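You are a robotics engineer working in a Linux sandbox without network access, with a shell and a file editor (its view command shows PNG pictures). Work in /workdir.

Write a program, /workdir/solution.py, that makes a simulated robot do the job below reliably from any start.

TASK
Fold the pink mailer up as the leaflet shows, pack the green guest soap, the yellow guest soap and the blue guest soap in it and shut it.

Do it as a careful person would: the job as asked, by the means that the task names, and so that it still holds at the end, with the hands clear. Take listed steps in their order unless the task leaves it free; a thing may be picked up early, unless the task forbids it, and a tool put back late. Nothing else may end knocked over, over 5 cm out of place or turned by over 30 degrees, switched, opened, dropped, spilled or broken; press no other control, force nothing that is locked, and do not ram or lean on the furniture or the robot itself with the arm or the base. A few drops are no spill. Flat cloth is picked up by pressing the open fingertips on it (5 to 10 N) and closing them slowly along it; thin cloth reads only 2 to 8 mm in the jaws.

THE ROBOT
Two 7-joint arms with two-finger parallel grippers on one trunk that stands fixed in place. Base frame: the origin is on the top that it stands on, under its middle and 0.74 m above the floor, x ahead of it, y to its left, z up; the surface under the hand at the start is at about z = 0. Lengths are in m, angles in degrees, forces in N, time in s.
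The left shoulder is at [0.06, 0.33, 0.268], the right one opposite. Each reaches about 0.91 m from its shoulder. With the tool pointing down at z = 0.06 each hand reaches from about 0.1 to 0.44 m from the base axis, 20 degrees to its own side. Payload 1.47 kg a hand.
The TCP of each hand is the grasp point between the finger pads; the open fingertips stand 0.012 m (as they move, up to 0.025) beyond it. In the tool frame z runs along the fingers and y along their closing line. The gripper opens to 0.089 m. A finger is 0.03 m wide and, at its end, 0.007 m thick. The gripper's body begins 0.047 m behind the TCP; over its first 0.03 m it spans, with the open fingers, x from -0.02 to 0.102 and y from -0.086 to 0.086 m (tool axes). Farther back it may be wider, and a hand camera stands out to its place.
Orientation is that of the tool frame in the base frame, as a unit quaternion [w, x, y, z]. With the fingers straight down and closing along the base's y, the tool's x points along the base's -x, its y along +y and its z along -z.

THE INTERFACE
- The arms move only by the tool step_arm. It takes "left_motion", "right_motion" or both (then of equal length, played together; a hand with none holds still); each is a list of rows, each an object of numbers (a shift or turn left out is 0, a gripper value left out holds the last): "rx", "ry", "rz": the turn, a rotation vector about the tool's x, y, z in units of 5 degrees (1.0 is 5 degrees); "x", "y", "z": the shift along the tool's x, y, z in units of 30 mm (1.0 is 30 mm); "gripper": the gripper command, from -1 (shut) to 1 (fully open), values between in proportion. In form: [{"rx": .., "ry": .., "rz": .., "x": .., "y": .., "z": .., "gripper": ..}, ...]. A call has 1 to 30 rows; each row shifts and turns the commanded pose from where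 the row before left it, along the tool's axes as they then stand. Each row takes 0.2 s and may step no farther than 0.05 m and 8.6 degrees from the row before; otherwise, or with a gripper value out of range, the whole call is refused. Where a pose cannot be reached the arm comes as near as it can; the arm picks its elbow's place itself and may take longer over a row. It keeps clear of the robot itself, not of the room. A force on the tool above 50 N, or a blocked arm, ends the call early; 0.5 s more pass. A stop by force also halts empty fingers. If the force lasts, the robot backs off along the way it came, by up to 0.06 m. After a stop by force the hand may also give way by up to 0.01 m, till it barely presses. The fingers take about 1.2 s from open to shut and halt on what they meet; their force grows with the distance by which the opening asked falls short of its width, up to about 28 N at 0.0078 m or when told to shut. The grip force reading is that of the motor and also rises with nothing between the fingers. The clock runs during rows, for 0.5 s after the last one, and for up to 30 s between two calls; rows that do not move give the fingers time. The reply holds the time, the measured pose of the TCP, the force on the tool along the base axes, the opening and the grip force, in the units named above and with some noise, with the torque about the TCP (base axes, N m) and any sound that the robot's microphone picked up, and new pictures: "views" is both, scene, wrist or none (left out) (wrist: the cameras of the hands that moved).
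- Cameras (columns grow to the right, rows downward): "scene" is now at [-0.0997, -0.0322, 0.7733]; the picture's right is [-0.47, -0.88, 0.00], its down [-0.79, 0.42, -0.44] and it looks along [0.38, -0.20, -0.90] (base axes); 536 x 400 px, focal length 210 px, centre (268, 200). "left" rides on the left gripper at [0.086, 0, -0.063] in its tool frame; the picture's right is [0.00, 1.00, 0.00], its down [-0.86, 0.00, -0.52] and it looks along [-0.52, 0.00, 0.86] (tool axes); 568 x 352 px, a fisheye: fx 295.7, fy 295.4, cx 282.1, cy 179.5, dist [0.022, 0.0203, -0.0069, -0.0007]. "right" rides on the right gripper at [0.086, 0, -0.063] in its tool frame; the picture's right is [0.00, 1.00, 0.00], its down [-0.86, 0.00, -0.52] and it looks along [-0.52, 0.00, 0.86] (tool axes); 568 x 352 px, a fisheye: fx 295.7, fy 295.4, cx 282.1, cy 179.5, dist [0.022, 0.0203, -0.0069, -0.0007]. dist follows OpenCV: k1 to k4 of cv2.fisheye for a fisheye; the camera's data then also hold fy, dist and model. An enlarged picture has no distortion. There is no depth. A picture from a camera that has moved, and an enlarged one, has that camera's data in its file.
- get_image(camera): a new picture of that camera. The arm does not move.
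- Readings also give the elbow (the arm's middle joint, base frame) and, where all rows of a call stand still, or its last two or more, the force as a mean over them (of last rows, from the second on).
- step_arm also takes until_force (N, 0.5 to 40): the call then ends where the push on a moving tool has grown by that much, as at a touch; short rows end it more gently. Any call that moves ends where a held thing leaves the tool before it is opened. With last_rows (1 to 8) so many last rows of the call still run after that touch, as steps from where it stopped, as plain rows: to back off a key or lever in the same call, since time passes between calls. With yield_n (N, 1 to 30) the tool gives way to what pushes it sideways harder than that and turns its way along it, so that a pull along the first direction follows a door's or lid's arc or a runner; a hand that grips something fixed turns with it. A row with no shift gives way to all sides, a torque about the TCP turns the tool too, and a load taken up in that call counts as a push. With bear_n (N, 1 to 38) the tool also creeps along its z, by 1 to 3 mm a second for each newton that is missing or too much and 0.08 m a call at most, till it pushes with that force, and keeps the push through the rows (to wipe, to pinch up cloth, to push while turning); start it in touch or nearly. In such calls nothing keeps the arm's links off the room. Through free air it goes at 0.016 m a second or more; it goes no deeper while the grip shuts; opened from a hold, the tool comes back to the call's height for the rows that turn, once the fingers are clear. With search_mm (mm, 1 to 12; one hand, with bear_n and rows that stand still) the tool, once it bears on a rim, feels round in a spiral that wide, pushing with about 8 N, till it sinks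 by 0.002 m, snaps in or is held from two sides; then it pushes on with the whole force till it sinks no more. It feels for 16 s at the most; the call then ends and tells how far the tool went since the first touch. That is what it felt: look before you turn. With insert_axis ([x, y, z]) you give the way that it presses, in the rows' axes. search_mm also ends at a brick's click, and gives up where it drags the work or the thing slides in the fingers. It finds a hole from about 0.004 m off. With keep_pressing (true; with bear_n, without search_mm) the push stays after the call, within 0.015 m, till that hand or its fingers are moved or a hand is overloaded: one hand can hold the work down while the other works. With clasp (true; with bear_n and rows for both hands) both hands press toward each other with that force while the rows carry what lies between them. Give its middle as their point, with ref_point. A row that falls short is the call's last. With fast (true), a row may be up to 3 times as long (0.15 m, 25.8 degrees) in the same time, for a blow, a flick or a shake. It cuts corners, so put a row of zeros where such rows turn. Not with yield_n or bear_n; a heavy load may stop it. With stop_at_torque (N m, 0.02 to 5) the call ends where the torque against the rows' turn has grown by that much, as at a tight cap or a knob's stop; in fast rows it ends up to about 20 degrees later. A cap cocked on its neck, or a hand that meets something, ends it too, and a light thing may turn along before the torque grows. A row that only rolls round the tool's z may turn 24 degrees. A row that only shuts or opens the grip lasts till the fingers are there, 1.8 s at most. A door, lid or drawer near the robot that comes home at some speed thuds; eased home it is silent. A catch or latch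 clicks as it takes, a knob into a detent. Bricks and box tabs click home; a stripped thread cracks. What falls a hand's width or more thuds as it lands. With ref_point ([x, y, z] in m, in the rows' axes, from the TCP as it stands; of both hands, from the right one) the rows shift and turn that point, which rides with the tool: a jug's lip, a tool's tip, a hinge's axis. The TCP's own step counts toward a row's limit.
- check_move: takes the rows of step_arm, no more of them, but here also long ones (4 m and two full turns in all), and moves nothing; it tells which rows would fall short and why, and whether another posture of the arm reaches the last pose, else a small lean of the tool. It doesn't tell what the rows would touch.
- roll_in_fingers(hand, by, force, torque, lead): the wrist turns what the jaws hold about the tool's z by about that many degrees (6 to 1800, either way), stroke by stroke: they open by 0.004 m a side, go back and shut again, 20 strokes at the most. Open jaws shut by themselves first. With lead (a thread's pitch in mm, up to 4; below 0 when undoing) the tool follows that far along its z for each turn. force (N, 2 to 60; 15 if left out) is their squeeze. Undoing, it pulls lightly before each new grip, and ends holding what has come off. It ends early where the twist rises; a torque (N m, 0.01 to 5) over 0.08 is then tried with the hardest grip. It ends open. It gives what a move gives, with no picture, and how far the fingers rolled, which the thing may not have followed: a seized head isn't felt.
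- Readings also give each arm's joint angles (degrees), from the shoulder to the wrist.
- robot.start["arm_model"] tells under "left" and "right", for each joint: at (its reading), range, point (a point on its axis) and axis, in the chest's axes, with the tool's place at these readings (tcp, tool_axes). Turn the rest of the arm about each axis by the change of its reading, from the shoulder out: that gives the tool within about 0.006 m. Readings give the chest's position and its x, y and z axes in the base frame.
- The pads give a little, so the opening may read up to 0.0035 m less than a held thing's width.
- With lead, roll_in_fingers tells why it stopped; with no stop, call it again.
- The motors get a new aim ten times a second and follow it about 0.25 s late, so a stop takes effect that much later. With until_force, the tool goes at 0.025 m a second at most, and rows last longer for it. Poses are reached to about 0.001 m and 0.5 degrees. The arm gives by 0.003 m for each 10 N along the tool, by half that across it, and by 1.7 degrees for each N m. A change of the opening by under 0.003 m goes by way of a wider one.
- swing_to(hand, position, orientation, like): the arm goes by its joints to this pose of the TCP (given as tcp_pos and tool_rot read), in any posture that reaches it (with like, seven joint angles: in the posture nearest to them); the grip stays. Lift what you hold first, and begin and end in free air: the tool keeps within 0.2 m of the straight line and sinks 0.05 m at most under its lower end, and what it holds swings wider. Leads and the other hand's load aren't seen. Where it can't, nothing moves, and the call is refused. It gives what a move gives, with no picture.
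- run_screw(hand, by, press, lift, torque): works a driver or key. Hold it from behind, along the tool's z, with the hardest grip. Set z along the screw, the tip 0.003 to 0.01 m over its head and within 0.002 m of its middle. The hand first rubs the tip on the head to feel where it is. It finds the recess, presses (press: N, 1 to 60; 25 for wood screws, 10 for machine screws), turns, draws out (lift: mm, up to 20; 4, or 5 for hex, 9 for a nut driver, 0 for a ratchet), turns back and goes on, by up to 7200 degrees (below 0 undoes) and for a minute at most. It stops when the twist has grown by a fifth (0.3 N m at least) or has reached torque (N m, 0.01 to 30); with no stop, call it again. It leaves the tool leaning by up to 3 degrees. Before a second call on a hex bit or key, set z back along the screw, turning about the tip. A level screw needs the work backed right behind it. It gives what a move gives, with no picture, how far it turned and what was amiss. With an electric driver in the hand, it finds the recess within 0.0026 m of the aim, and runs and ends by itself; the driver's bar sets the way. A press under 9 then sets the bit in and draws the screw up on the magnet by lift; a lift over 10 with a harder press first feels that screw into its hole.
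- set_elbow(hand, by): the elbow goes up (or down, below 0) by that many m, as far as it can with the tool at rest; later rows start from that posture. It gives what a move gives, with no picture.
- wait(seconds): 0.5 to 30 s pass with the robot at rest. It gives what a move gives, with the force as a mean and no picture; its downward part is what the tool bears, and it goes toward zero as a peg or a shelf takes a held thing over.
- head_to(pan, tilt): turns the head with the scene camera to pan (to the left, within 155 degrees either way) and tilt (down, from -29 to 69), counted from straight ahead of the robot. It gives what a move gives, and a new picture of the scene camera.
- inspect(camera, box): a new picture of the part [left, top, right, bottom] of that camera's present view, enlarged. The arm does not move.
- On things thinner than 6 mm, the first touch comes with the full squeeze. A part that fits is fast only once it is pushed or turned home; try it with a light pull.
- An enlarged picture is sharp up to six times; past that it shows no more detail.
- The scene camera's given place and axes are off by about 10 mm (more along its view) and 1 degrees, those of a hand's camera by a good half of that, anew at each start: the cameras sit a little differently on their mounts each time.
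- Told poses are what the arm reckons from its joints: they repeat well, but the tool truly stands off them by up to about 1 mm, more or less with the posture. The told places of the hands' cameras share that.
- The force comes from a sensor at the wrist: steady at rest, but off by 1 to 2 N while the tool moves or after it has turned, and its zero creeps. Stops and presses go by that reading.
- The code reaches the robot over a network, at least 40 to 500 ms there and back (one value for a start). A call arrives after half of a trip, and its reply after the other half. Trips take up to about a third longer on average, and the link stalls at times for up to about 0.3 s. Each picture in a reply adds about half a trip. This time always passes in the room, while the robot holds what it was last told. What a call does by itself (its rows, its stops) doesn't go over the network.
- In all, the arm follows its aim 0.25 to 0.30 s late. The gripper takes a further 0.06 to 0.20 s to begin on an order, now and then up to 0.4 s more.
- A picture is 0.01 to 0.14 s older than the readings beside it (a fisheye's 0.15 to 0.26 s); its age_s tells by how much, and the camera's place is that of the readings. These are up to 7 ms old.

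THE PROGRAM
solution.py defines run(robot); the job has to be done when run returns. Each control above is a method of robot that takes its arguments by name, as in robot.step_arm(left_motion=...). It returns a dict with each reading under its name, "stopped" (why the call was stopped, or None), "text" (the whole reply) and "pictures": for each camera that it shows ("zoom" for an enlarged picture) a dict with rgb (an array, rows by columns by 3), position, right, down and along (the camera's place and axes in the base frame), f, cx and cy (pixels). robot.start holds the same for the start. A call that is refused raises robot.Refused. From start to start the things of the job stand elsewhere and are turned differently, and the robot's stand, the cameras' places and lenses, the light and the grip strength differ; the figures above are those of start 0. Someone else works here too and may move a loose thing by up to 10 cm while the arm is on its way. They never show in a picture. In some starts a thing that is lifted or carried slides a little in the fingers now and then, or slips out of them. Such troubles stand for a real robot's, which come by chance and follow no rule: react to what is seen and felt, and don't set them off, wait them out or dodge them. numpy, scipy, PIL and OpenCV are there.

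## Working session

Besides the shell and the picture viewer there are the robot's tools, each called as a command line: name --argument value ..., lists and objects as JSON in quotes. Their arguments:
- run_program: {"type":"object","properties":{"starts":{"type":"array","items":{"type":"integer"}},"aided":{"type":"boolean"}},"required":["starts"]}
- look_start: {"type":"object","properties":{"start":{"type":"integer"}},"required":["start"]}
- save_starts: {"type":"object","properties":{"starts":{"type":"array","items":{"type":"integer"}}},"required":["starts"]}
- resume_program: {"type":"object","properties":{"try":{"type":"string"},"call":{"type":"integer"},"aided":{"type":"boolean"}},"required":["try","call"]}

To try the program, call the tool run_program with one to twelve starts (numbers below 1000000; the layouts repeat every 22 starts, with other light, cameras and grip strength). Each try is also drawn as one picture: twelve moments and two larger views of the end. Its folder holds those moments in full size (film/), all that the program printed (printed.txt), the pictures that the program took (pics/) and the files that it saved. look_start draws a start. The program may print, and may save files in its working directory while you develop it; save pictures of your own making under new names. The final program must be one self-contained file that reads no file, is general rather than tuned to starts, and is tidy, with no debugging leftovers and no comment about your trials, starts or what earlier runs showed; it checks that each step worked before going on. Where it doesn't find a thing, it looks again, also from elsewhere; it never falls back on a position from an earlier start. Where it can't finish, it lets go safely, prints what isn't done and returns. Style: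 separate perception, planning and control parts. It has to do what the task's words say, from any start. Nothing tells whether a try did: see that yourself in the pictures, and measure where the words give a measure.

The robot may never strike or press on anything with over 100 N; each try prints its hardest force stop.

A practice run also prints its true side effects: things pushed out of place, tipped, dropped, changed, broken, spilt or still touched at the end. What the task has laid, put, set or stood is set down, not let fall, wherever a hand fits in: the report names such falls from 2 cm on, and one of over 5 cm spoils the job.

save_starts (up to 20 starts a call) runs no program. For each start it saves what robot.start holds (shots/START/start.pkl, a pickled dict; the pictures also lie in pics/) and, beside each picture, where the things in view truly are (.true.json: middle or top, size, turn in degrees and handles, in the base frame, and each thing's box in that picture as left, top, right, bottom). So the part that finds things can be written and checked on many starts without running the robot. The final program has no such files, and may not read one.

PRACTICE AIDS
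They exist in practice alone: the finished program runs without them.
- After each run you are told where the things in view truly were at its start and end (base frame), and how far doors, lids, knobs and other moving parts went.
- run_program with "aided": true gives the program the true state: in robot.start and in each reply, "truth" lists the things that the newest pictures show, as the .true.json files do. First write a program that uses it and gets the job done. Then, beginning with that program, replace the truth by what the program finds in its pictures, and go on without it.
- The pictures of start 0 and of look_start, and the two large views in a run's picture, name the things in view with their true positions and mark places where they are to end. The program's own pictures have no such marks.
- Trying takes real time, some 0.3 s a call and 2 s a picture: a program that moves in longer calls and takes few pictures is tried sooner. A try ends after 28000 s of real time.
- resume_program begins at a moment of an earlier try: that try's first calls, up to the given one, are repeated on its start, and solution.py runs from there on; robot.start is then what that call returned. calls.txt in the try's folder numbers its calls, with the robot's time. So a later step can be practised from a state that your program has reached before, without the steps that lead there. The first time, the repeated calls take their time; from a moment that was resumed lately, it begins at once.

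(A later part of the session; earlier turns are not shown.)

```bash
cd /workdir && cat src/e_job.py
```

```text
# ======================================================================================================
# The job: the steps in their order, each one checked by a look
# ======================================================================================================

class Unfinished(Exception):
    """A step failed every time it was tried."""


def succeeds(action, *arguments):
    try:
        action(*arguments)
    except Trouble as trouble:
        print(f"{action.__name__.replace('_', ' ')}: {trouble}")
        return False
    return True


class Job:
    def __init__(self, robot):
        self.hands = Hands(robot)
        self.eyes = Eyes(self.hands.call)
        self.planner = Planner(robot.start)
        self.expected, self.at_work = None, []
        self.latched, self.set_down = set(), set()

    @property
    def scene(self):
        return self.eyes.scene

    @property
    def mailer(self):
        return self.scene.mailer

    @property
    def folds(self):
        return self.scene.mailer.folds

    def run(self):
        self.step("finding the mailer", lambda: self.scene, self.survey)
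        lead = self.planner.lead
        self.fold_long_walls(lead)
        for side in (-lead, lead):
            self.fold_side(side)
        self.pack()
        self.shut(lead)

    # ------------------------------------------------------------------ the order of work

    def fold_long_walls(self, side):
        self.step("raising the lid", lambda: lid_slope(self.folds) > 33, self.raise_lid, -side, at="flat", tries=4)
        self.step("standing the lid", lambda: lid_slope(self.folds) > 68, self.stand_lid, side, at="lid")
        self.step("lifting the front wall", lambda: self.folds["front"] > 16, self.lift_front, side, at="front", tries=6)
        self.step("folding the front wall", lambda: self.folds["front"] > 82, self.fold_front, side, at="front")
        self.step("folding the back wall", lambda: self.folds["back"] > 82, self.fold_back, side, at=-side)

    def fold_side(self, side):
        name = NAME[side]
        self.step(f"folding the {name} ears", lambda: min(self.folds["front ear", side], self.folds["back ear", side]) > 65,
                  self.fold_ears, side, at=side)
        self.step(f"lifting the {name} side", lambda: side_chord(self.folds, side) > 36, self.lift_side, side, at=side, tries=5)
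        self.step(f"locking the {name} side", lambda: side in self.latched, self.lock_side, side, at=side)

    def pack(self):
        for _ in range(4 * len(SOAPS)):
            sides = {self.planner.nearer_side(soap) for colour, soap in self.scene.soaps.items() if colour in self.unpacked()}
            if sides:
                side = min(sides, key=lambda side: self.mailer.off(self.planner.stations[side]))
                self.prepare(side)
                self.attempt(self.pack_next, side)
            elif self.unpacked():
                self.attempt(self.seek_soaps)
        if self.unpacked():
            raise Unfinished("packing the soaps: " + ", ".join(self.unpacked()))

    def shut(self, side):
        for wing in (side, -side):
            self.step(f"folding the {NAME[wing]} wing", lambda: self.folds["wing", wing] > 86, self.fold_wing, wing, at=wing)
        self.step("bending the tuck", lambda: self.folds["tuck"] > 17, self.bend_tuck, side, at="shut")
        self.step("folding the tuck", lambda: self.folds["tuck"] > 40, self.fold_tuck, side)
        self.step("folding the lid", lambda: lid_slope(self.folds) > 115, self.fold_lid, side)
        self.step("tucking in", lambda: lid_slope(self.folds) > 155, self.tuck_in, side, tries=4)
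        self.step("shutting the lid", lambda: lid_slope(self.folds) > 177, self.press_lid, side)

    def step(self, name, done, action, *arguments, at=None, tries=3):
        """Repeats an action, with the mailer at its station, until a look shows that it has worked."""
        for _ in range(tries):
            if not done() and at:
                self.prepare(at)
            if not done():
                self.attempt(action, *arguments)
        if not done():
            raise Unfinished(name)

    def prepare(self, name):
        """Clears the soaps out of the way and brings the mailer to a station."""
        station = self.planner.stations[name]
        for _ in range(24 if name == "flat" else 7):
            stray = [colour for colour, soap in self.scene.soaps.items()
                     if len(self.latched) < 2 and self.planner.in_the_way(soap)]
            if stray:
                self.attempt(self.park_one, stray)
            elif self.mailer.off(station) < (7 if name == "flat" else 14):
                return
            else:
                self.attempt(self.carry if lid_slope(self.folds) > 62 else self.clasp, station)
        raise Unfinished("bringing the mailer to where it can be folded")

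    def attempt(self, action, *arguments):
        """Carries an action out as far as it goes, clears the view and looks at what came of it."""
        self.expected = None
        succeeds(action, *arguments)
        for outlook in (LOOKOUT, *OUTLOOKS[::-1]):
            if succeeds(self.withdraw, outlook) and (not self.scene or self.eyes.look(self.expected or self.mailer)):
                return
        raise Unfinished("finding the mailer again")

    def expect(self, folds=(), place=None):
        """Tells the next look what the action under way should come to."""
        self.expected = self.mailer.moved(place or self.mailer).folded(folds)

    # ------------------------------------------------------------------ getting about

    def hover(self, side, path):
        """Brings a hand to above the start of a path, in a posture that suits all of it."""
        leeway, joints = self.planner.rehearse(side, path)
        if leeway < -10:
            raise Trouble("the arm has no room for that")
        gate, *way_in = self.planner.way_in(side, path[0])
        self.hands.swing(side, gate, joints)
        self.at_work.append(side)
        self.hands.move({side: way_in})

    def reach(self, side, path):
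        if side not in self.at_work:
            self.hover(side, path)
        self.hands.go({side: at_height(path[0], max(10, path[0][2]))})

    def land(self, side, path):
        """Comes down on the mailer at the start of a path, after a last glance from just above it."""
        self.reach(side, [shifted(path[0], z=45)] + path)
        self.eyes.confirm(NAME[-side])
        self.hands.move({side: path[0]}, 12)
        self.hands.settle(side)

    def withdraw(self, outlook):
        """Lifts the hands off, takes them out in the reverse order of their coming, and swings them to an outlook."""
        hands = self.hands
        hands.rise(hands.busy)
        while self.at_work:
            hands.rise(self.at_work[-1])
            side = self.at_work.pop()
            hands.move({side: self.planner.way_in(side, hands.aim[side])[::-1]})
        for side in NAME:
            pose = AHEAD.pose(side, *outlook)
            if not np.array_equal(pose, hands.aim[side]):
                hands.swing(side, pose, self.planner.best_posture(side, [pose])[1])

    def survey(self):
        self.eyes.turn_head()
        for side in NAME:
            self.hands.rise(side, LOOKOUT[2])
        views = []
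        for outlook in OUTLOOKS:
            self.withdraw(outlook)
            views += self.eyes.all_views()
        self.eyes.survey(views)
        self.planner.lay_out(self.scene)

    # ------------------------------------------------------------------ moving the mailer

    def clasp(self, station):
        """Takes the blank between one finger of each hand and slides it toward a station.

        Fingertips jam when they rub on the table, so they feel for it and then keep just above it.
        """
        hands, (stages, fingers) = self.hands, self.planner.next_slide(station)
        starts, ends = ({side: finger(stages[k], 8) for side, finger in fingers.items()} for k in (0, -1))
        for side in sorted(NAME, key=lambda side: starts[side][0] + side * starts[side][1]):
            self.hover(side, finger_path(fingers[side], stages))
        hands.go({side: [drawn_back(pose, 150), drawn_back(pose, 50)] for side, pose in starts.items()})
        self.eyes.confirm(NAME[LEFT])
        hands.go({side: shifted(pose, z=10) for side, pose in starts.items()})
        heights = {side: pose[2] for side, pose in starts.items()}
        if max(heights.values()) < 9:
            heights = {side: max(z, heights[side] - 0.6) for side, z in hands.touch(starts).items()}
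        self.expect(place=stages[-1])
        for mailers, clear, lift, pace in ((stages[:1], 8, 0.4, 1), (stages[:1], -1.7, 0.4, 1.2), (stages[:1], -1.7, 3, 1),
                                           (stages, -1.7, 3, 8), (stages[-1:], 8, 3, 3)):
            hands.move({side: [at_height(finger(mailer, clear), heights[side] + lift) for mailer in mailers]
                        for side, finger in fingers.items()}, pace)
        hands.move({side: drawn_back(pose, 150) for side, pose in ends.items()})

    def carry(self, station):
        """Slides the mailer by a finished side wall, or by the standing tuck while there is none."""
        hands, stages = self.hands, slide(self.mailer, self.mailer, station)

        def grips(side, mailers, gap, above=0):
            return [side_grip(mailer, side, 99.7, 30 + above, gap) if self.latched else tuck_grip(mailer, side, 0, gap, above)
                    for mailer in mailers]

        side = max(self.latched or NAME, key=lambda side: self.planner.rehearse(side, grips(side, stages, 36))[0])
        self.land(side, grips(side, stages[:1], 36, 30) + grips(side, stages, 36))
        hands.move({side: grips(side, stages[:1], 36)}, 12)
        hands.pinch(side, 14)
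        self.expect(place=station)
        hands.move({side: grips(side, stages, 0, 1.5) + grips(side, stages[-1:], 0)}, 6)
        hands.grip(side, 30)
        hands.move({side: grips(side, stages[-1:], 30, 45)})

    # ------------------------------------------------------------------ folding

    def hold_down(self, side, path, hold, force, brace=(0, 0)):
        """The other hand presses the card to the table; this one goes to the start of its path."""
        self.land(-side, [hold])
        self.hands.press(-side, force, brace)
        self.reach(side, path)

    def hold_for_side(self, side, path):
        """Holds the box by its far side wall once that stands, and by its bottom until then."""
        if -side in self.latched:
            self.land(-side, [side_grip(self.mailer, -side, 99.7, 18, 30)])
            self.hands.pinch(-side, 14)
            self.reach(side, path)
        else:
            self.hold_down(side, path, side_grip(self.mailer, -side, 76, 12, WIDE), 20)

    def raise_lid(self, side):
        mailer = self.mailer
        path = [lid_finger(mailer, side, 0, 202.5, 0)] + raise_lid(mailer, side)
        self.hold_down(side, path, mailer.pose(-side, 75, -35, 12, 20, gap=WIDE), 19)
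        self.expect({"back": 36, "lid": 8})
        if lid_chord(self.folds) < 4:
            self.hands.bear(side, mailer.way(0, -1), 5.5)
            self.hands.move({side: loosen_lid(mailer, side, self.hands.aim[side])})
        self.hands.move({side: path[1:]})

    def push_lid(self, side, path, seconds):
        self.hold_down(side, path, self.mailer.pose(-side, 200, 10, 12, TO_FRONT), 25)
        self.hands.move({side: path})
        self.hands.wait(seconds)
        self.hands.move({side: [pose for pose in path[::-1] if self.mailer.local(pose[:3])[1] < 130]})

    def stand_lid(self, side):
        self.expect({"back": 69, "lid": 9})
        self.push_lid(side, stand_lid(self.mailer, side, 134), 3)

    def fold_back(self, side):
        self.expect({"back": 87, **{("back ear", end): -12 for end in NAME}})
        self.push_lid(side, overfold_back(self.mailer, side), 30)

    def lift_front(self, side):
        edge = front_edge(self.mailer, side)
        path = [edge.pose(0, -5)] + edge.pry(4, 3.5, 55)
        self.hover(side, path)                  # the holding arm will bar the way there
        self.hold_down(side, path, self.mailer.pose(-side, -74, 12, 12, 20), 32)
        self.expect({"front": 24})
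        push = self.hands.bear(side, -edge.out[:2], 9)
        self.hands.move({side: edge.pry(push, 3.5, 55) + edge.follow((45, 35, 25), (0, -3, -8))})

    def fold_front(self, side):
        mailer = self.mailer
        path = fold_front(mailer, side, 149)
        self.hold_down(side, path, mailer.pose(-side, 45, 16, 12, TO_FRONT, back=-6, gap=WIDE), 30, mailer.way(0, -5))
        self.expect({"front": 87, **{("front ear", end): -12 for end in NAME}})
        self.hands.move({side: path})
        self.hands.wait(30)
        self.hands.move({side: leave_front(mailer, side, 149)})

    def fold_ears(self, side):
        strokes = fold_back_ear(self.mailer, side), fold_front_ear(self.mailer, side)
        self.hold_for_side(side, [pose for stroke in strokes for path in stroke for pose in path])
        self.expect({("back ear", side): 95, ("front ear", side): 95})
        for way_in, way_out in strokes:
            self.hands.move({side: way_in})
            self.hands.wait(5)
            self.hands.move({side: way_out})

    def lift_side(self, side):
        edge, rest = side_edge(self.mailer, side), side_chord(self.folds, side)
        start = [edge.pose(0, -5)] if rest < 7 else edge.follow([rest], -12) + edge.follow(sweep(rest, 60, 4), 2.5)
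        upright = edge.follow([*sweep(65, 95, 5), *sweep(85, 45, 10)], 1) + [edge.pose(44, -15, -1, 8, 0)]
        self.hold_for_side(side, start + edge.pry(3, 0, 60) + upright)
        self.expect({("outer", side): 46})
        if rest < 7:
            start = edge.pry(self.hands.bear(side, -edge.out[:2], 6), 0, 60)
        self.hands.move({side: start + upright})

    def lock_side(self, side):
        """Nudges both long walls upright, so that the ears lie low, rolls the side over them and clicks it home."""
        mailer, hands = self.mailer, self.hands
        lid, front, roll = stand_lid(mailer, side, 100, 40), fold_front(mailer, side, 91), roll_side(mailer, side)
        nudges = (lid + lid[::-1] + [at_height(lid[0], 225), at_height(front[0], 225)] + front
                  + leave_front(mailer, side, 91) + [at_height(front[0], 130), at_height(roll[0], 130)])
        self.hold_for_side(side, nudges + roll + pinch_side(mailer, side))
        self.expect({("outer", side): 90, ("top", side): 90, ("inner", side): 90,
                     ("front ear", side): 90, ("back ear", side): 90})
        hands.heard = ""
        hands.move({side: nudges + roll})
        hands.move({side: pinch_side(mailer, side)}, 2.5)
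        hands.wait(1)
        if hands.gap(side) > 14:
            raise Trouble("the side did not roll down")
        hands.grip(side, 25)
        hands.move({side: side_grip(mailer, side, 99.7, 70, 25)})
        hands.grip(side, 0)
        hands.move({side: [side_grip(mailer, side, 98, z, 0) for z in (62, 51.5, 62)]}, 1.5)
        if "click" in hands.heard:
            self.latched.add(side)

    # ------------------------------------------------------------------ the soaps

    def unpacked(self):
        return [colour for colour in SOAPS
                if colour not in self.set_down or not is_packed(self.mailer, self.scene.soaps[colour])]

    def park_one(self, colours):
        for colour in colours:
            plan = self.planner.parking(colour)
            if plan:
                return self.move_soap(colour, *plan)
        raise Trouble("no soap can be set aside")

    def pack_next(self, side):
        near = [colour for colour, soap in self.scene.soaps.items()
                if colour in self.unpacked() and self.planner.nearer_side(soap) == side]
        for colour in near:
            plan = self.planner.packing(colour)
            if plan:
                self.set_down.discard(colour)
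                self.move_soap(colour, *plan)
                self.set_down.add(colour)
                return
        self.park_one(near)

    def seek_soaps(self):
        for outlook in OUTLOOKS:
            self.withdraw(outlook)
            self.eyes.find_soaps(self.eyes.all_views())

    def move_soap(self, colour, grasp, path):
        try:
            self.carry_soap(grasp, [self.grasp_soap(colour, grasp, path), *path[1:]])
        except Blocked:
            self.planner.failures.append((colour, grasp.kind))
            raise

    def grasp_soap(self, colour, grasp, path):
        hands, side = self.hands, grasp.side
        self.reach(side, [shifted(with_gap(path[0], grasp.open), z=60)] + path)
        soap = self.eyes.confirm_soap(NAME[side], colour)
        hands.move({side: [grasp.pose(soap, lift, grasp.open) for lift in (30, 0)]}, 12)
        hands.grip(side, grasp.tight)
        hands.wait(1)
        return grasp.pose(soap, 0, grasp.tight)

    def carry_soap(self, grasp, path):
        """Sets the soap down at the end of the path, or back at its start if the way turns out to be barred."""
        hands, side = self.hands, grasp.side
        try:
            hands.set_down(side, path, grasp.width)
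        except Trouble:
            if hands.holds(side, grasp.width):
                reached = np.argmin([np.linalg.norm(pose[:3] - hands.aim[side][:3]) for pose in path[1:]])
                hands.set_down(side, path[reached + 1::-1], grasp.width)
            raise
        finally:
            hands.grip(side, grasp.width + 5)
            hands.wait(1)
        hands.move({side: with_gap(path[-2], grasp.width + 5)}, 10)

    # ------------------------------------------------------------------ shutting

    def fold_wing(self, side):
        way_in, way_out = fold_wing(self.mailer, side)
        self.land(-side, [tuck_grip(self.mailer, -side, 58, 40)])
        self.hands.pinch(-side, 6)
        self.reach(side, way_in + way_out)
        self.expect({("wing", side): 96})
        self.hands.move({side: way_in})
        self.hands.wait(5)
        self.hands.move({side: way_out})

    def hold_by_rim(self, side, path):
        """The other hand leans on the outer edge of its side wall, clear of the closing lid."""
        hold = self.mailer.pose(-side, 104.7, -3, 56, TO_END, 20, at=(-7, 0, 0))
        self.land(-side, [shifted(hold, z=10)])
        self.hands.move({-side: [shifted(hold, z=2), shifted(hold, self.mailer.way(-2 * side, -1.5), -13.5)]}, 1)
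        self.reach(side, path)

    def bend_tuck(self, side):
        def grip(tuck, gap=0, above=0):
            return tuck_grip(self.mailer, side, -15, gap, above, 14, tuck=tuck)

        rest = self.folds["tuck"]
        path = [grip(tuck) for tuck in (*sweep(rest, 55, 5), *sweep(50, 30, 5))]
        self.hold_by_rim(side, [grip(rest, 40, 45)] + path)
        self.hands.move({side: grip(rest, 40)}, 12)
        self.hands.pinch(side, 6)
        self.expect({"tuck": 26})
        self.hands.move({side: path})
        self.hands.grip(side, 30)
        self.hands.move({side: grip(30, 30, 60)})

    def fold_tuck(self, side):
        path = fold_tuck(self.mailer, side)
        self.hold_by_rim(side, path)
        self.expect({"tuck": 50})
        self.hands.move({side: path})

    def fold_lid(self, side):
        path = lower_lid(self.mailer, side, 160)
        self.hold_by_rim(side, path)
        self.expect({"lid": 36})
        self.hands.move({side: path + path[:6:-2]})

    def tuck_in(self, side):
        path = tuck_in(self.mailer, side)
        self.hold_by_rim(side, path)
        self.expect({"lid": 165 - self.folds["back"], "tuck": 100})
        self.hands.move({side: path})

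    def press_lid(self, side):
        """Presses the lid home, and sets the front wall upright, which the tuck has pushed out."""
        lid, front = lower_lid(self.mailer, side, 182), fold_front(self.mailer, side, 90, -25)
        path = lid + [at_height(lid[-1], 70), at_height(front[0], 70)] + front + front[:1]
        self.hold_by_rim(side, path)
        self.expect({"lid": 180 - self.folds["back"], "tuck": 90})
        self.hands.move({side: path})


def run(robot):
    job = Job(robot)
    try:
        job.run()
        print("The mailer is folded, packed and shut.")
    except Unfinished as reason:
        print(f"Not done, nor anything after it: {reason}.")
        for side in (job.hands.busy, -job.hands.busy):
            succeeds(job.hands.rise, side)
```

```bash
cd /workdir && cat dev/shim.py && cat dev/b.sh dev/s.sh dev/a.sh dev/m.sh && cat dev/pv.py
```

```text
# ---------------------------------------------------------------- DEV SHIM
import pickle, time, zlib, os, traceback
np.set_printoptions(suppress=True, linewidth=200, precision=1)
LOG = open('log.txt', 'w')
def log(*a): print(*a, file=LOG, flush=True)
def key_name(k): return 'pink mailer ' + ({'front': 'front wall', 'back': 'back wall', 'lid': 'lid', 'tuck': 'tuck flap', 'bottom': 'x'}[k] if isinstance(k, str) else NAME[k[1]] + ' ' + {'outer': 'outer wall', 'top': 'wall top', 'inner': 'inner wall', 'wing': 'lid wing'}.get(k[0], k[0]))
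def ab(k): return k[0].upper() if isinstance(k, str) else NAME[k[1]][0] + ''.join(w[0] for w in k[0].split()).upper()
def fmt(M): return '(%.0f,%.0f,%.1f) ' % (*M.xy, M.yaw) + ' '.join('%s=%.0f' % (ab(k), v) for k, v in M.folds.items() if abs(v) > 1.5)
def truth_mailer(T, old):
    m = T.get('pink mailer')
    K = {'pink mailer back wall': (0, 51.5), 'pink mailer front wall': (0, -51.5), 'pink mailer right outer wall': (103.2, 0), 'pink mailer left outer wall': (-103.2, 0)}
    P = [(K[n], T[n]['pivot']) for n in K if n in T] + ([((0, 0), m['centre'])] if m else [])
    for s in NAME:
        o = T.get('pink mailer %s outer wall' % NAME[s]); i = T.get('pink mailer %s inner wall' % NAME[s])
        if o: P.append(((s * (103.2 + 26.5 * cos(o['now'])), 0), o['centre']))
        if i and i['centre'][2] < 0.003: P += [((s * 163.2, 0), i['pivot']), ((s * 188.7, 0), i['centre'])]
    A = np.array([p[0] for p in P], float); Q = np.array([p[1][:2] for p in P]) * 1000; a = A - A.mean(0); q = Q - Q.mean(0)
    yaw = math.degrees(math.atan2((a[:, 0] * q[:, 1] - a[:, 1] * q[:, 0]).sum(), (a * q).sum()))
    return Mailer(*(Q.mean(0) - spin(yaw) @ A.mean(0)), yaw, {k: T[key_name(k)]['now'] if key_name(k) in T else old.folds[k] for k in PANELS})
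def truth_soaps(T): return {c: Frame(*np.array(T[c + ' guest soap']['centre'][:2]) * 1000, T[c + ' guest soap']['yaw']) for c in SOAPS if c + ' guest soap' in T}
def flat_m(M): return (*M.xy, M.yaw, dict(M.folds))
def flat_s(S): return {c: (*f.xy, f.yaw) for c, f in S.items()}
class Dbg:
    def __init__(s, robot, state):
        s.r = robot; s.start = dict(robot.start); s.Refused = robot.Refused; s.n = 0; s.T = {}; s.pics = []; s.act = ''
        if state: s.start['arm_model'] = state['arm_model']; s.n = state['n']
    def __getattr__(s, name):
        def f(**k):
            s.n += 1; prev = s.job.hands.last
            try: r = getattr(s.r, name)(**k)
            except s.Refused as e: log('  #%d REFUSED' % s.n, name, str(e)[:200]); raise
            s.T.update({t['name']: t for t in r.get('truth', [])})
            for c, p in (r.get('pictures') or {}).items():
                p = dict(p); p['png'] = cv2.imencode('.png', p.pop('rgb'))[1].tobytes(); s.pics.append((k.get('camera', c), p))
            ex = [l for l in r['text'].split('\n') if not l.startswith(('t:', 'left_', 'right_', 'chest', 'head pan', 'stops so far', 'hardest', 'taken', 'truth')) and 'joints allow' not in l and 'as much as was asked' not in l]
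            if name in ('step_arm', 'swing_to', 'wait'):
                H = s.job.hands; keep = H.last; H.last = r; B = s.job.scene.mailer if s.job.scene else Frame(0, 0, 0)
                log('  #%d' % s.n, name[:5], 't%.0f' % r['t'], ' '.join('%s%s F%s g%.1f' % (NAME[q][0], B.local(H.measured(q)[:3]).round(1).tolist(), np.r_[spin(-B.yaw) @ H.force(q)[:2], H.force(q)[2]].round().astype(int).tolist(), H.gap(q)) for q in NAME).replace(', ', ','), ' | '.join(ex)[:240]); H.last = keep
                joints_log(s, name, k, prev, r)
            return r
        return f
JLOG = open('joints.txt', 'w'); ROWS = {LEFT: [], RIGHT: []}
_row = Hands._row
def row(self, side, pose): ROWS[side].append(pose); return _row(self, side, pose)
Hands._row = row
def joints_log(s, name, k, prev, r):
    P = s.job.planner; out = []
    for q in NAME:
        now = np.array(r[NAME[q] + '_joint angles']); j = None
        if name == 'swing_to' and k['hand'] == NAME[q]: j = np.array(k['like'])
        if name == 'step_arm' and ROWS[q]:
            j = np.array(prev[NAME[q] + '_joint angles']); rows = ROWS[q]
            if r['stopped'] or 'short by' in r['text']:
                m = re.search(r'row (\d+)', r['text']); H = s.job.hands; keep = H.last; H.last = r; rows = rows[:int(m.group(1)) - 1 if m else 0] + [H.measured(q)]; H.last = keep
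            for p in rows[::-1][::2][::-1]: j = P.arms[q].follow(j[None], p)[0][0]
        ROWS[q] = []
        if j is not None: out.append('%s %s lee %.0f err %.0f' % (NAME[q][0], now.round(1).tolist(), P.leeway(q, now[None])[0], abs(j - now).max()) + (' pred %s' % j.round().tolist() if abs(j - now).max() > 4 else ''))
    print('#%d' % s.n, s.act, name[:5], ' | '.join(out), 'LEANT' * ('leant' in r['text']), file=JLOG, flush=True)
def dump(job, kind, before, **more):
    R = job.hands.robot; S = job.scene
    state = dict(n=R.n, arm_model=R.start['arm_model'], errors=job.eyes.errors, mailer=flat_m(S.mailer), soaps=flat_s(S.soaps), latched=job.latched, set_down=job.set_down, aim=job.hands.aim,
                 extra={k: v for k, v in job.__dict__.items() if k not in ('hands', 'eyes', 'planner', 'expected')})
    pickle.dump(dict(kind=kind, act=R.act, before=before, pics=R.pics, truth=R.T, state=state, **more), open('%04d_%s.pkl' % (R.n, kind), 'wb')); R.pics = []
def wrap_eye(name):
    real = getattr(Eyes, name, None)
    def f(self, *a):
        job = JOB; R = job.hands.robot; R.T = {}; R.pics = []; S = self.scene; before = (flat_m(S.mailer), flat_s(S.soaps)); t = time.process_time(); out = None
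        try:
            if TRUTH or not real:
                if name == 'look': self.all_views(); out = True; S.mailer = truth_mailer(R.T, a[0]); S.soaps.update(truth_soaps(R.T))
                else: self.picture(a[0])
                if name == 'confirm_soap':
                    out = truth_soaps(R.T)[a[1]]; out.yaw = S.soaps[a[1]].yaw + (out.yaw - S.soaps[a[1]].yaw + 90) % 180 - 90
                    if out.off(S.soaps[a[1]], 30) > 20: S.soaps[a[1]] = out; raise Trouble('soap moved')
            else:
                out = real(self, *a)
            return out
        finally:
            if name == 'look':
                log('LOOK #%d' % R.n, fmt(S.mailer), '%.1fs' % (time.process_time() - t), {c[0]: np.r_[f.xy, f.yaw].round().astype(int).tolist() for c, f in S.soaps.items()})
                if R.T and not TRUTH: log('TRUE     ', fmt(truth_mailer(R.T, S.mailer)), {c[0]: np.r_[f.xy, f.yaw].round().astype(int).tolist() for c, f in truth_soaps(R.T).items()})
            dump(job, name, before, args=[flat_m(x) if isinstance(x, Mailer) else x for x in a])
    setattr(Eyes, name, f)
for name in ('look', 'confirm', 'confirm_soap'): wrap_eye(name)
_attempt = Job.attempt
def attempt(self, action, *a):
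    R = self.hands.robot; R.act = action.__name__; log('ACT #%d' % R.n, R.act, [x.xy.round().tolist() if isinstance(x, Frame) else x for x in a])
    COUNT[R.act] = COUNT.get(R.act, 0) + 1
    if STOP and COUNT.get(STOP[0], 0) >= STOP[1] or sum(COUNT.values()) > MOST: raise Unfinished('dev stop')
    def act(*a):
        try: return action(*a)
        except Trouble as e: log('TROUBLE', e, [(f.name, f.lineno) for f in traceback.extract_tb(e.__traceback__)][1:]); raise
    act.__name__ = action.__name__
    return _attempt(self, act, *a)
Job.attempt = attempt; COUNT = {}
_survey = Eyes.survey
def survey(self, views):
    R = JOB.hands.robot
    try: _survey(self, views)
    finally: pickle.dump(dict(pics=R.pics, truth=R.T, table=self.scene and self.scene.table.__dict__, blank=self.scene and flat_m(self.scene.mailer), arm_model=R.start['arm_model']), open('survey.pkl', 'wb'))
    log('SURVEY', fmt(self.scene.mailer), self.scene.table.low, self.scene.table.high)
Eyes.survey = survey
_init = Job.__init__
def init(self, robot):
    global JOB
    state = RESUME and pickle.load(open(RESUME, 'rb'))['state']
    R = Dbg(robot, state); R.job = JOB = self; _init(self, R)
    if state:
        sv = pickle.load(open(os.path.dirname(RESUME) + '/survey.pkl', 'rb')); pickle.dump(sv, open('survey.pkl', 'wb'))
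        tb = Table.__new__(Table); tb.__dict__ = sv['table']; E = self.eyes; E.errors = state['errors']; E.scene = Scene(tb, Mailer(*state['mailer'])); E.scene.soaps = {c: Frame(*v) for c, v in state['soaps'].items()}
        p = dict(sv['pics'][0][1]); p['rgb'] = cv2.imdecode(np.frombuffer(p['png'], np.uint8), 1); E.overview = E._view('scene', p)
        def pc(p): p = dict(p); p['rgb'] = cv2.imdecode(np.frombuffer(p['png'], np.uint8), 1); return p
        V = [E._view(c, pc(p)) for c, p in sv['pics'][-4:-1]]; blank = Mailer(*sv['blank']) if 'blank' in sv else truth_mailer(sv['truth'], Mailer(0, 0, 0)); E.backdrops = [(v, blank) for v in V]
        self.__dict__.update(state['extra']); self.hands.aim = state['aim']; self.planner.lay_out(E.scene); R.act = "resume"; D = pickle.load(open(RESUME, "rb")); E.scene.mailer = Mailer(*D["before"][0]); E.look(Mailer(*D["args"][0]))
Job.__init__ = init
_run = run
def run(robot):
    try: _run(robot)
    except Exception: traceback.print_exc(file=LOG); print(traceback.format_exc()[-600:]); LOG.flush()
    if STOP or MOST < 200: robot.head_to(pan=150, tilt=-20)
_step = Job.step
def step(self, name, *a, **k):
    global FROM
    if FROM and FROM not in name: self.steps_done = self.__dict__.get("steps_done", []) + [name]
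    if name in self.__dict__.setdefault("steps_done", []): return
    FROM = None; _step(self, name, *a, **k); self.steps_done = self.steps_done + [name]
Job.step = step
if 'main' in globals(): Job.run = main
def snap(job, cams=('scene',)):
    for c in cams:
        if c == 'scene': job.eyes.close_up(job.mailer)
        else: job.eyes.picture(c)
    if job.hands.robot.T: log('TRUE     ', fmt(truth_mailer(job.hands.robot.T, job.mailer)))
#!/bin/bash
# usage: dev/b.sh "TRUTH=1; RESUME='runs/..../0123_look.pkl'; STOP=('fold_ears',1)"
cd /workdir; cat src/*.py > solution.py
echo "
TRUTH=0; FROM=None; RESUME=None; STOP=None; MOST=200
$1
RESUME = RESUME and '/workdir/' + RESUME" >> solution.py
cat dev/shim.py >> solution.py
python3 -c "import ast;ast.parse(open('solution.py').read())"
#!/bin/bash
# one-line summary per start of a run
for d in /workdir/runs/$1*; do echo "== $(basename $d)"; grep '^ACT\|^TROUBLE' $d/log.txt | awk '/^ACT/{if($3==p)n++; else{if(p)printf "%s%s ",p,(n>1?"x"n:""); p=$3;n=1}} /^TROUBLE/{s=$0; sub(/ \[\(.*/,"",s); printf "<%s: %s> ",p,substr(s,9,70)} END{print p (n>1?"x"n:"")}' | sed 's/ carry / /g; s/fold_/f_/g'; grep '^  #' $d/log.txt | grep -v 'left the tool' | sed -E 's/^  (#[0-9]+).* g[0-9.]+ /\1 /' | awk 'NF>1' | grep -v 'heard: click$' | cut -c1-110 | head -${2:-6}; done
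#!/bin/bash
# a.sh RUN_startS action k [n]: log of the k-th time of an action
awk -v a="$2" -v k="$3" '/^TRUE/{t=$0} /^LOOK/{l=$0} /^ACT/{on=0; if($3==a && ++c==k){on=1; print l; print t}} on' /workdir/runs/$1/log.txt | sed -E "s/ \{'.*//; s/step_ //; s/ the commanded pose.*//" | grep -v 'swing\|,2[45][0-9]\.[0-9]\].*,3[23][0-9]\.[0-9]\]\|,3[23][0-9]\.[0-9]\].*,[23][2-5][0-9]\.[0-9]\]' | cut -c1-190 | head -${4:-40}
#!/bin/bash
# mock many layouts on two cores: m.sh LIM N...
cd /workdir; L=$1; shift; printf '%s\n' "$@" | xargs -P2 -n1 sh -c 'python3 dev/t7.py '$L' 0 $0 2>&1 | tail -8 | cut -c1-230'
import pickle,time,glob,sys
for f in sorted(glob.glob('/workdir/src/[abc]*.py')): exec(compile(open(f).read(),f,'exec'))
np.set_printoptions(suppress=True,linewidth=200,precision=2)
def draw(v,rgb,M,k=2,reach=3):
    im=cv2.resize(rgb[:,:,::-1],None,fx=k,fy=k,interpolation=cv2.INTER_CUBIC); F=M.panel_frames()
    for n in PANELS: cv2.polylines(im,[np.int32(((v.pixels(PANELS[n][3]@F[n][0][:,:2].T+F[n][1])+.5)*k-.5)*16)],True,(255,255,0),1,cv2.LINE_AA,4)
    c=Contour(v,M,reach)
    for p,m in zip(c.found,c.misses(F)): cv2.circle(im,tuple(np.int32((p+.5)*k-.5).tolist()),2,(0,255,0) if abs(m)<1 else (0,0,255),-1)
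    return im
def survey(n):
    D=pickle.load(open(f'/workdir/runs/063_start{n}/survey.pkl','rb')); T={t['name']:t for d in D for t in d[3]}
    V=[View(c,p) for t,c,p,_ in D]
    for v,d in zip(V,D): v.rgb=d[2]['rgb']; v.tag=d[0]
    E,M=calibrate([v for v in V if v.camera!='scene' or v.tag=='zoom'],Mailer(*np.array(T['pink mailer']['centre'][:2])*1000+5,T['pink mailer']['yaw']))
    for v in V: v.correct(E[v.camera])
    return V,M,T
def load(path):
    import os
    D=pickle.load(open(path,'rb')); st=D['state']; sv=pickle.load(open(os.path.dirname(path)+'/survey.pkl','rb'))
    tb=Table.__new__(Table); tb.__dict__=sv['table']; S=Scene(tb,Mailer(*st['mailer'])); S.soaps={c:Frame(*v) for c,v in st['soaps'].items()}
    P=Planner({'arm_model':st['arm_model'],'chest position':[0,0,.268]}); P.lay_out(S); return D,S,P
def load_sc(n,p=''):
    d,m,so=pickle.load(open(f'/tmp/sc{p}{n}.pkl','rb')); tb=Table.__new__(Table); tb.__dict__=d; S=Scene(tb,Mailer(*m)); S.soaps={c:Frame(*v) for c,v in so.items()}
    P=Planner(pickle.load(open(f'/workdir/shots/{n}/start.pkl','rb'))); P.lay_out(S); return S,P
def pic(p): p=dict(p); p['rgb']=cv2.imdecode(np.frombuffer(p['png'],np.uint8),1); return p
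BOX={**{k:90 for k in PANELS if k!='bottom'},'lid':8,'tuck':0,('wing',1):0,('wing',-1):0}
def plan_map(S,extra=(),paths=()):
    tb=S.table; im=np.zeros(tb.SHAPE+(3,),np.uint8); im[tb.inset>0]=(60,110,60); im[tb.to_thing<0]=(200,200,200)
    im=cv2.resize(im,None,fx=2,fy=2,interpolation=0); px=lambda p:np.int32((np.asarray(p)[...,:2]-tb.CORNER)/2)[...,::-1].copy()
    for p,r in zip(POSTS,(51,66,66)): cv2.circle(im,tuple(px(p).tolist()),r//2,(30,30,30),-1)
    for i,M in enumerate([S.mailer,*extra]):
        for n,(a,o) in M.panel_frames().items(): cv2.polylines(im,[px(PANELS[n][3]@a[:,:2].T+o)],True,(180,120,255) if i==0 else (255,255-40*i%255,0),1)
    for c,f in S.soaps.items(): cv2.fillPoly(im,[px(f.placed(np.array([(35,22.),(35,-22),(-35,-22),(-35,22)])))],{'g':(0,255,0),'y':(0,255,255),'b':(255,100,0)}[c[0]])
    for p in paths: cv2.polylines(im,[px(p)],False,(0,0,255),2)
    return im[::-1,::-1][:,100:900]
def terms(P,side,j):
    arm=P.arms[side]; points,axes,_=[x[0] for x in arm.forward(j[None])]; e,w=points[3],points[4]
    L=np.array([points[2],e+50*axes[3],e-50*axes[3],*np.linspace(e,w,5)[1:-1],w+30*axes[5],w-30*axes[5],points[6]])[:,:2]
    ends=np.minimum(j-arm.limits[:,0],arm.limits[:,1]-j)
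    return {'wall':min((L-P.low).min(),(P.high-L).min())-50,'mast':np.linalg.norm(L,axis=1).min()-65,'cross':(165-side*L[:,1]).min(),'j%d'%(ends.argmin()+1):4*(ends.min()-1),'fold':4*(180-j[3]-.25*max(j[2]-15,0)-.06*max(j[4],0))+.01,'dead':4*(np.hypot(j[1],abs(j[2])-90)-15)}
def why(P,side,path,sws=(-20,-10,0,10,20,30,40,50,60)):
    arm=P.arms[side]; a=P.way_in(side,path[0]); n0=len(sampled(a+path[:1],45,15)); n1=len(sampled(a+path,45,15)); poses=sampled(a+path+P.way_in(side,path[-1])[::-1],45,15)
    for sw in sws:
        j=arm.postures(poses[0],np.array([sw]))[0]; W={}
        for i,p in enumerate(poses):
            j,ok=arm.follow(j,p); T=terms(P,side,j[0])
            if not ok[0]: W['lost']=(-99,i,p,j[0]); break
            for k,v in T.items():
                if v<W.get(k,(12,))[0]: W[k]=(v,i,p,j[0])
        o=sorted(W.items(),key=lambda x:x[1][0])
        print('     sw',sw,' '.join('%s %.0f@%s'%(k,v[0],'in' if v[1]<n0-1 else 'out' if v[1]>=n1 else '%d/%d'%(v[1]-n0+1,n1-n0)) for k,v in o),*([o[0][1][2].round().astype(int).tolist(),o[0][1][3].round().astype(int).tolist()] if o else []))
def key_name(k): return 'pink mailer ' + ({'front': 'front wall', 'back': 'back wall', 'lid': 'lid', 'tuck': 'tuck flap', 'bottom': 'x'}[k] if isinstance(k, str) else NAME[k[1]] + ' ' + {'outer': 'outer wall', 'top': 'wall top', 'inner': 'inner wall', 'wing': 'lid wing'}.get(k[0], k[0]))
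_s=open('/workdir/dev/shim.py').read(); exec(_s[_s.index('def ab(k)'):_s.index('class Dbg')])
def replay(path,before=None):
    import os
    D=pickle.load(open(path,'rb')); st=D['state']; sv=pickle.load(open(os.path.dirname(path)+'/survey.pkl','rb'))
    tb=Table.__new__(Table); tb.__dict__=sv['table']; S=Scene(tb,before or Mailer(*D['before'][0])); S.soaps={c:Frame(*v) for c,v in D['before'][1].items()}
    if D['kind']=='look' and len(D['pics'])==3: D['pics']=D['pics'][1:]+D['pics'][:1]*2
    pics=list(D['pics'])
    def call(name,camera,**k): c,p=pics.pop(0); return {'pictures':{'zoom' if name=='inspect' else c:pic(p)}}
    E=Eyes(call); E.errors=st['errors']; E.scene=S; E.overview=E._view('scene',pic(sv['pics'][0][1]))
    blank=Mailer(*sv['blank']) if 'blank' in sv else truth_mailer(sv['truth'],Mailer(0,0,0)); E.backdrops=[(E._view(c,pic(p)),blank) for c,p in sv['pics'][-4:-1]]
    V=[E._view(c,pic(p)) for c,p in D['pics']]
    for v,(c,p) in zip(V,D['pics']): v.rgb=pic(p)['rgb']
    return D,E,(V[:2]+V[3:] if len(V)==4 else V)
def panel(V,M,h=330):
    out=[]
    for v in V[:3]:
        im=draw(v,v.rgb,M); px=(v.pixels(np.vstack(outlines(M.panel_frames())))*2); c=(px.min(0)+px.max(0))/2; w=max(np.ptp(px,axis=0)*[1,1.6])/2+30
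        out.append(cv2.resize(cv2.getRectSubPix(im,(int(2*w),int(2*w/1.6)),tuple(c)),(int(h*1.6),h),interpolation=cv2.INTER_AREA))
    return np.hstack(out)
def likeness(views,mailer):
    masks = [silhouette(view, mailer.panel_frames()) > 0 for view in views]
    pink, mat = np.hstack([[(view.pink * view.telling)[mask], view.mat[mask]] for view, mask in zip(views, masks)])
    return pink.mean(),mat.mean()
def fine_hand(pose):
    global HAND_SHAPES, block_points
    keep,bp=HAND_SHAPES,block_points; HAND_SHAPES=FINE
    block_points=lambda *L: np.stack(np.meshgrid(*[np.linspace(a,b,2+int((b-a)/7)) for a,b in L]),-1).reshape(-1,len(L))
    try: return hand_points(pose)
    finally: HAND_SHAPES,block_points=keep,bp
FINE={}
def gaps(M,pose):
    pts=fine_hand(pose); out={}
    for name,(axes,origin) in M.panel_frames().items():
        flat=(pts-origin)@axes; d=np.hypot(np.maximum(outline_distance(flat,PANELS[name][3]),0),np.maximum(abs(flat[:,2])-HALF_CARD,0)); i=d.argmin(); out[ab(name)]=(d[i],((pts[i]-pose[:3])@tool_axes(pose)).round().tolist())
    return out
```

```bash
cd /workdir && cat dev/mock.py && cat dev/ed.py && ls && ls -d runs/096* 2>/dev/null
```

```text
exec(open('/workdir/dev/pv.py').read())
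for f in sorted(glob.glob('/workdir/src/[de]*.py')): exec(compile(open(f).read(),f,'exec'))
import json
from scipy.spatial.distance import cdist
def truth(n):
    T={}
    for f in glob.glob('/workdir/shots/%d/pics/*.true.json'%n):
        for t in json.load(open(f))['things']: T[t['name']]=t
    return T
def real_scene(n):
    for f in sorted(glob.glob('/workdir/runs/*/survey.pkl'))[::-1]:
        d=f.rsplit('/',1)[0]
        if int(d.split('start')[1])%22==n and glob.glob(d+'/00[23]?_look.pkl'):
            return load(sorted(glob.glob(d+'/00[23]?_look.pkl'))[0])[1]
    return load_sc(n,'p')[0]
def links(arm,j):
    pts,_,tool=[x[0] for x in arm.forward(j[None])]; tcp=pts[-1]; c=[pts[1],pts[3],pts[5],tcp-tool[:,2]*130]
    return np.vstack([np.linspace(a,b,14) for a,b in zip(c,c[1:])]),tcp,tool
def body(arm,j,gap):
    L,tcp,tool=links(arm,j); hand_points(np.r_[np.zeros(6),gap]); H=HAND_SHAPES[round(gap)]; H=H[H[:,2]>-160]
    return np.vstack([L,tcp+tool[:,2]*finger_reach(gap)+H@tool.T]),np.r_[np.full(14,50),np.full(14,42),np.full(14,38),np.zeros(len(H))]
class MockHands(Hands):
    def __init__(s,P,start):
        s.P=P; s.last=start; s.aim={q:Hands.measured(s,q,WIDE) for q in NAME}; s.J={q:np.array(start[NAME[q]+'_joint angles']) for q in NAME}; s.busy=LEFT; s.notes=[]
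    heard=property(lambda s:'click',lambda s,v:None)
    def joints(s,side): return s.J[side]
    def apart(s):
        (a,ra),(b,rb)=[body(s.P.arms[q],s.J[q],s.aim[q][6]) for q in NAME]; return (cdist(a,b)-ra[:,None]-rb).min()
    def swing(s,side,pose,joints):
        s.aim[side]=pose; d=[]; l=[]; z=[]
        for j in np.linspace(s.J[side],joints,14): s.J[side]=j; d.append(s.apart()); l.append(s.P.leeway(side,j[None])[0])
        s.notes.append(('S'+NAME[side][0],min(d),min(l)))
    def move(s,paths,pace=35,alarms=6):
        rows=s._timed(paths,max(pace,25)); s.busy=min(paths); d=[1e3]; l=[1e3]
        for k in range(len(rows[min(rows)])):
            for q in rows:
                s.aim[q]=rows[q][k]; j,ok=s.P.arms[q].follow(s.J[q][None],rows[q][k]); l.append(s.P.leeway(q,j)[0])
                if not ok[0]: raise Trouble('mock: out of reach')
                s.J[q]=j[0]
            if k%3==0 or k==len(rows[q])-1: d.append(s.apart())
        if s.notes and s.notes[-1][0]=='m': o=s.notes.pop(); d.append(o[1]); l.append(o[2])
        s.notes.append(('m',min(d),min(l)))
    def settle(s,*a): pass
    def wait(s,*a): pass
    def gap(s,side): return s.aim[side][6]
    def measured(s,side,gap=None): return s.aim[side]
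    def press(s,side,*a): s.move({side:at_height(s.aim[side],2)})
    def bear(s,side,way,force): s.move({side:at_height(s.aim[side],0)}); return 3
    def pinch(s,side,t): s.grip(side,0)
    def holds(s,*a): return True
    def set_down(s,side,path,width):
        Hands.set_down(s,side,path,width); S=s.P.scene; c=s.eyes.colour; so=S.soaps[c]
        t=Frame(*path[-1][:2],so.yaw+path[-1][3]-path[0][3]); S.soaps[c]=Frame(*t.placed(-so.local(path[0][:2])),t.yaw)
class MockEyes:
    def __init__(s,S): s.S=S; s.scene=None; s.noise=None
    def turn_head(s): pass
    def all_views(s): return []
    def survey(s,v): s.scene=s.S
    def look(s,e):
        if s.noise: e=s.noise(s.scene.mailer,e)
        M=s.scene.mailer
        for c,f in list(s.scene.soaps.items()):
            if is_packed(M,f): s.scene.soaps[c]=Frame(*e.placed(M.local(f.xy)),f.yaw+e.yaw-M.yaw)
        s.scene.mailer=e; return True
    def confirm(s,c): pass
    def confirm_soap(s,cam,c): s.colour=c; return s.scene.soaps[c]
def mock(n,S=None,verbose=1,until=None,hook=None,noise=None):
    start=pickle.load(open(f'/workdir/shots/{n}/start.pkl','rb'))
    class R: pass
    R.start=start; J=Job(R); J.hands=MockHands(J.planner,start); J.eyes=J.hands.eyes=MockEyes(S or real_scene(n)); real=J.attempt; J.acts=[]
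    def attempt(action,*a):
        if action.__name__==until: raise Unfinished('until')
        J.hands.notes=[]; t=time.process_time(); J.eyes.noise=noise if action.__name__=='push' else None; real(action,*a); N=J.hands.notes; M=J.mailer
        J.acts.append((action.__name__,min([x[1] for x in N if x[0]!='m']+[999]),min([x[1] for x in N]+[999]),min([x[2] for x in N]+[999]),time.process_time()-t))
        if hook: hook(J,action.__name__)
        if not N: raise Unfinished("idle "+action.__name__)
        if verbose: print('%-10s (%.0f,%.0f,%.0f) %.0fs'%(action.__name__,*M.xy,wrap(M.yaw),time.process_time()-t),' '.join('%s%.0f'%x[:2]+('/%.0f'%x[2] if x[2]<5 else '') for x in N[-14:]),flush=True)
    J.attempt=attempt; J.end='done'
    try: J.run()
    except Unfinished as e: J.end=str(e)
    return J
def show(J,a): pass
if __name__=='__main__' and sys.argv[0].endswith('mock.py'): print(mock(int(sys.argv[1])).end)
def grasp_table(P,colour,sides=NAME,leans=(0,15,-15,22,-22,30,-30,-42)):
    S=P.scene; soap=S.soaps[colour]; print(colour,soap.xy.round(),round(soap.yaw))
    for side in sides:
        for q in range(4):
            o=[]
            for lean in leans:
                g=Grasp(side,q,lean); H=np.vstack([hand_points(g.pose(soap,l,g.width+9)) for l in (0,9)])
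                r=S.room_around(H,BERTH).min()-8; so=S.to_soaps(H,colour).min()-2; m=(S.mailer.distance(H)-np.where(H[:,2]>20,11,2.5)).min()
                o.append('%d:'%lean+('room%.0f'%r if r<-12 else 'soap%.0f'%so if so<0 else 'card%.0f'%m if m<0 else ('(room%.0f)'%r)*int(r<0)+'LEE%.0f'%P.rehearse(side,[g.pose(soap,0,g.width+9)])[0]))
            print(' ',NAME[side],q,' '.join(o))
def sub(f,a,b):
    f='/workdir/src/'+{'a':'a_base','b':'b_perception','c':'c_planning','d':'d_control','e':'e_job'}[f]+'.py'
    s=open(f).read(); assert s.count(a)==1,(f,a,s.count(a)); open(f,'w').write(s.replace(a,b))
def block(f,start,end,new):
    f='/workdir/src/'+{'a':'a_base','b':'b_perception','c':'c_planning','d':'d_control','e':'e_job'}[f]+'.py'
    s=open(f).read(); assert s.count(start)==1,(f,start,s.count(start)); i=s.index(start); j=s.index(end,i+1) if end else len(s); open(f,'w').write(s[:i]+new+s[j:])
__pycache__
dev
keep
mont.py
pics
runs
shots
solution.py
src
start0
runs/096_start12
runs/096_start14
runs/096_start19
runs/096_start2
runs/096_start3
runs/096_start4
runs/096_start5
runs/096_start7
runs/096_start8
runs/096_start9
```

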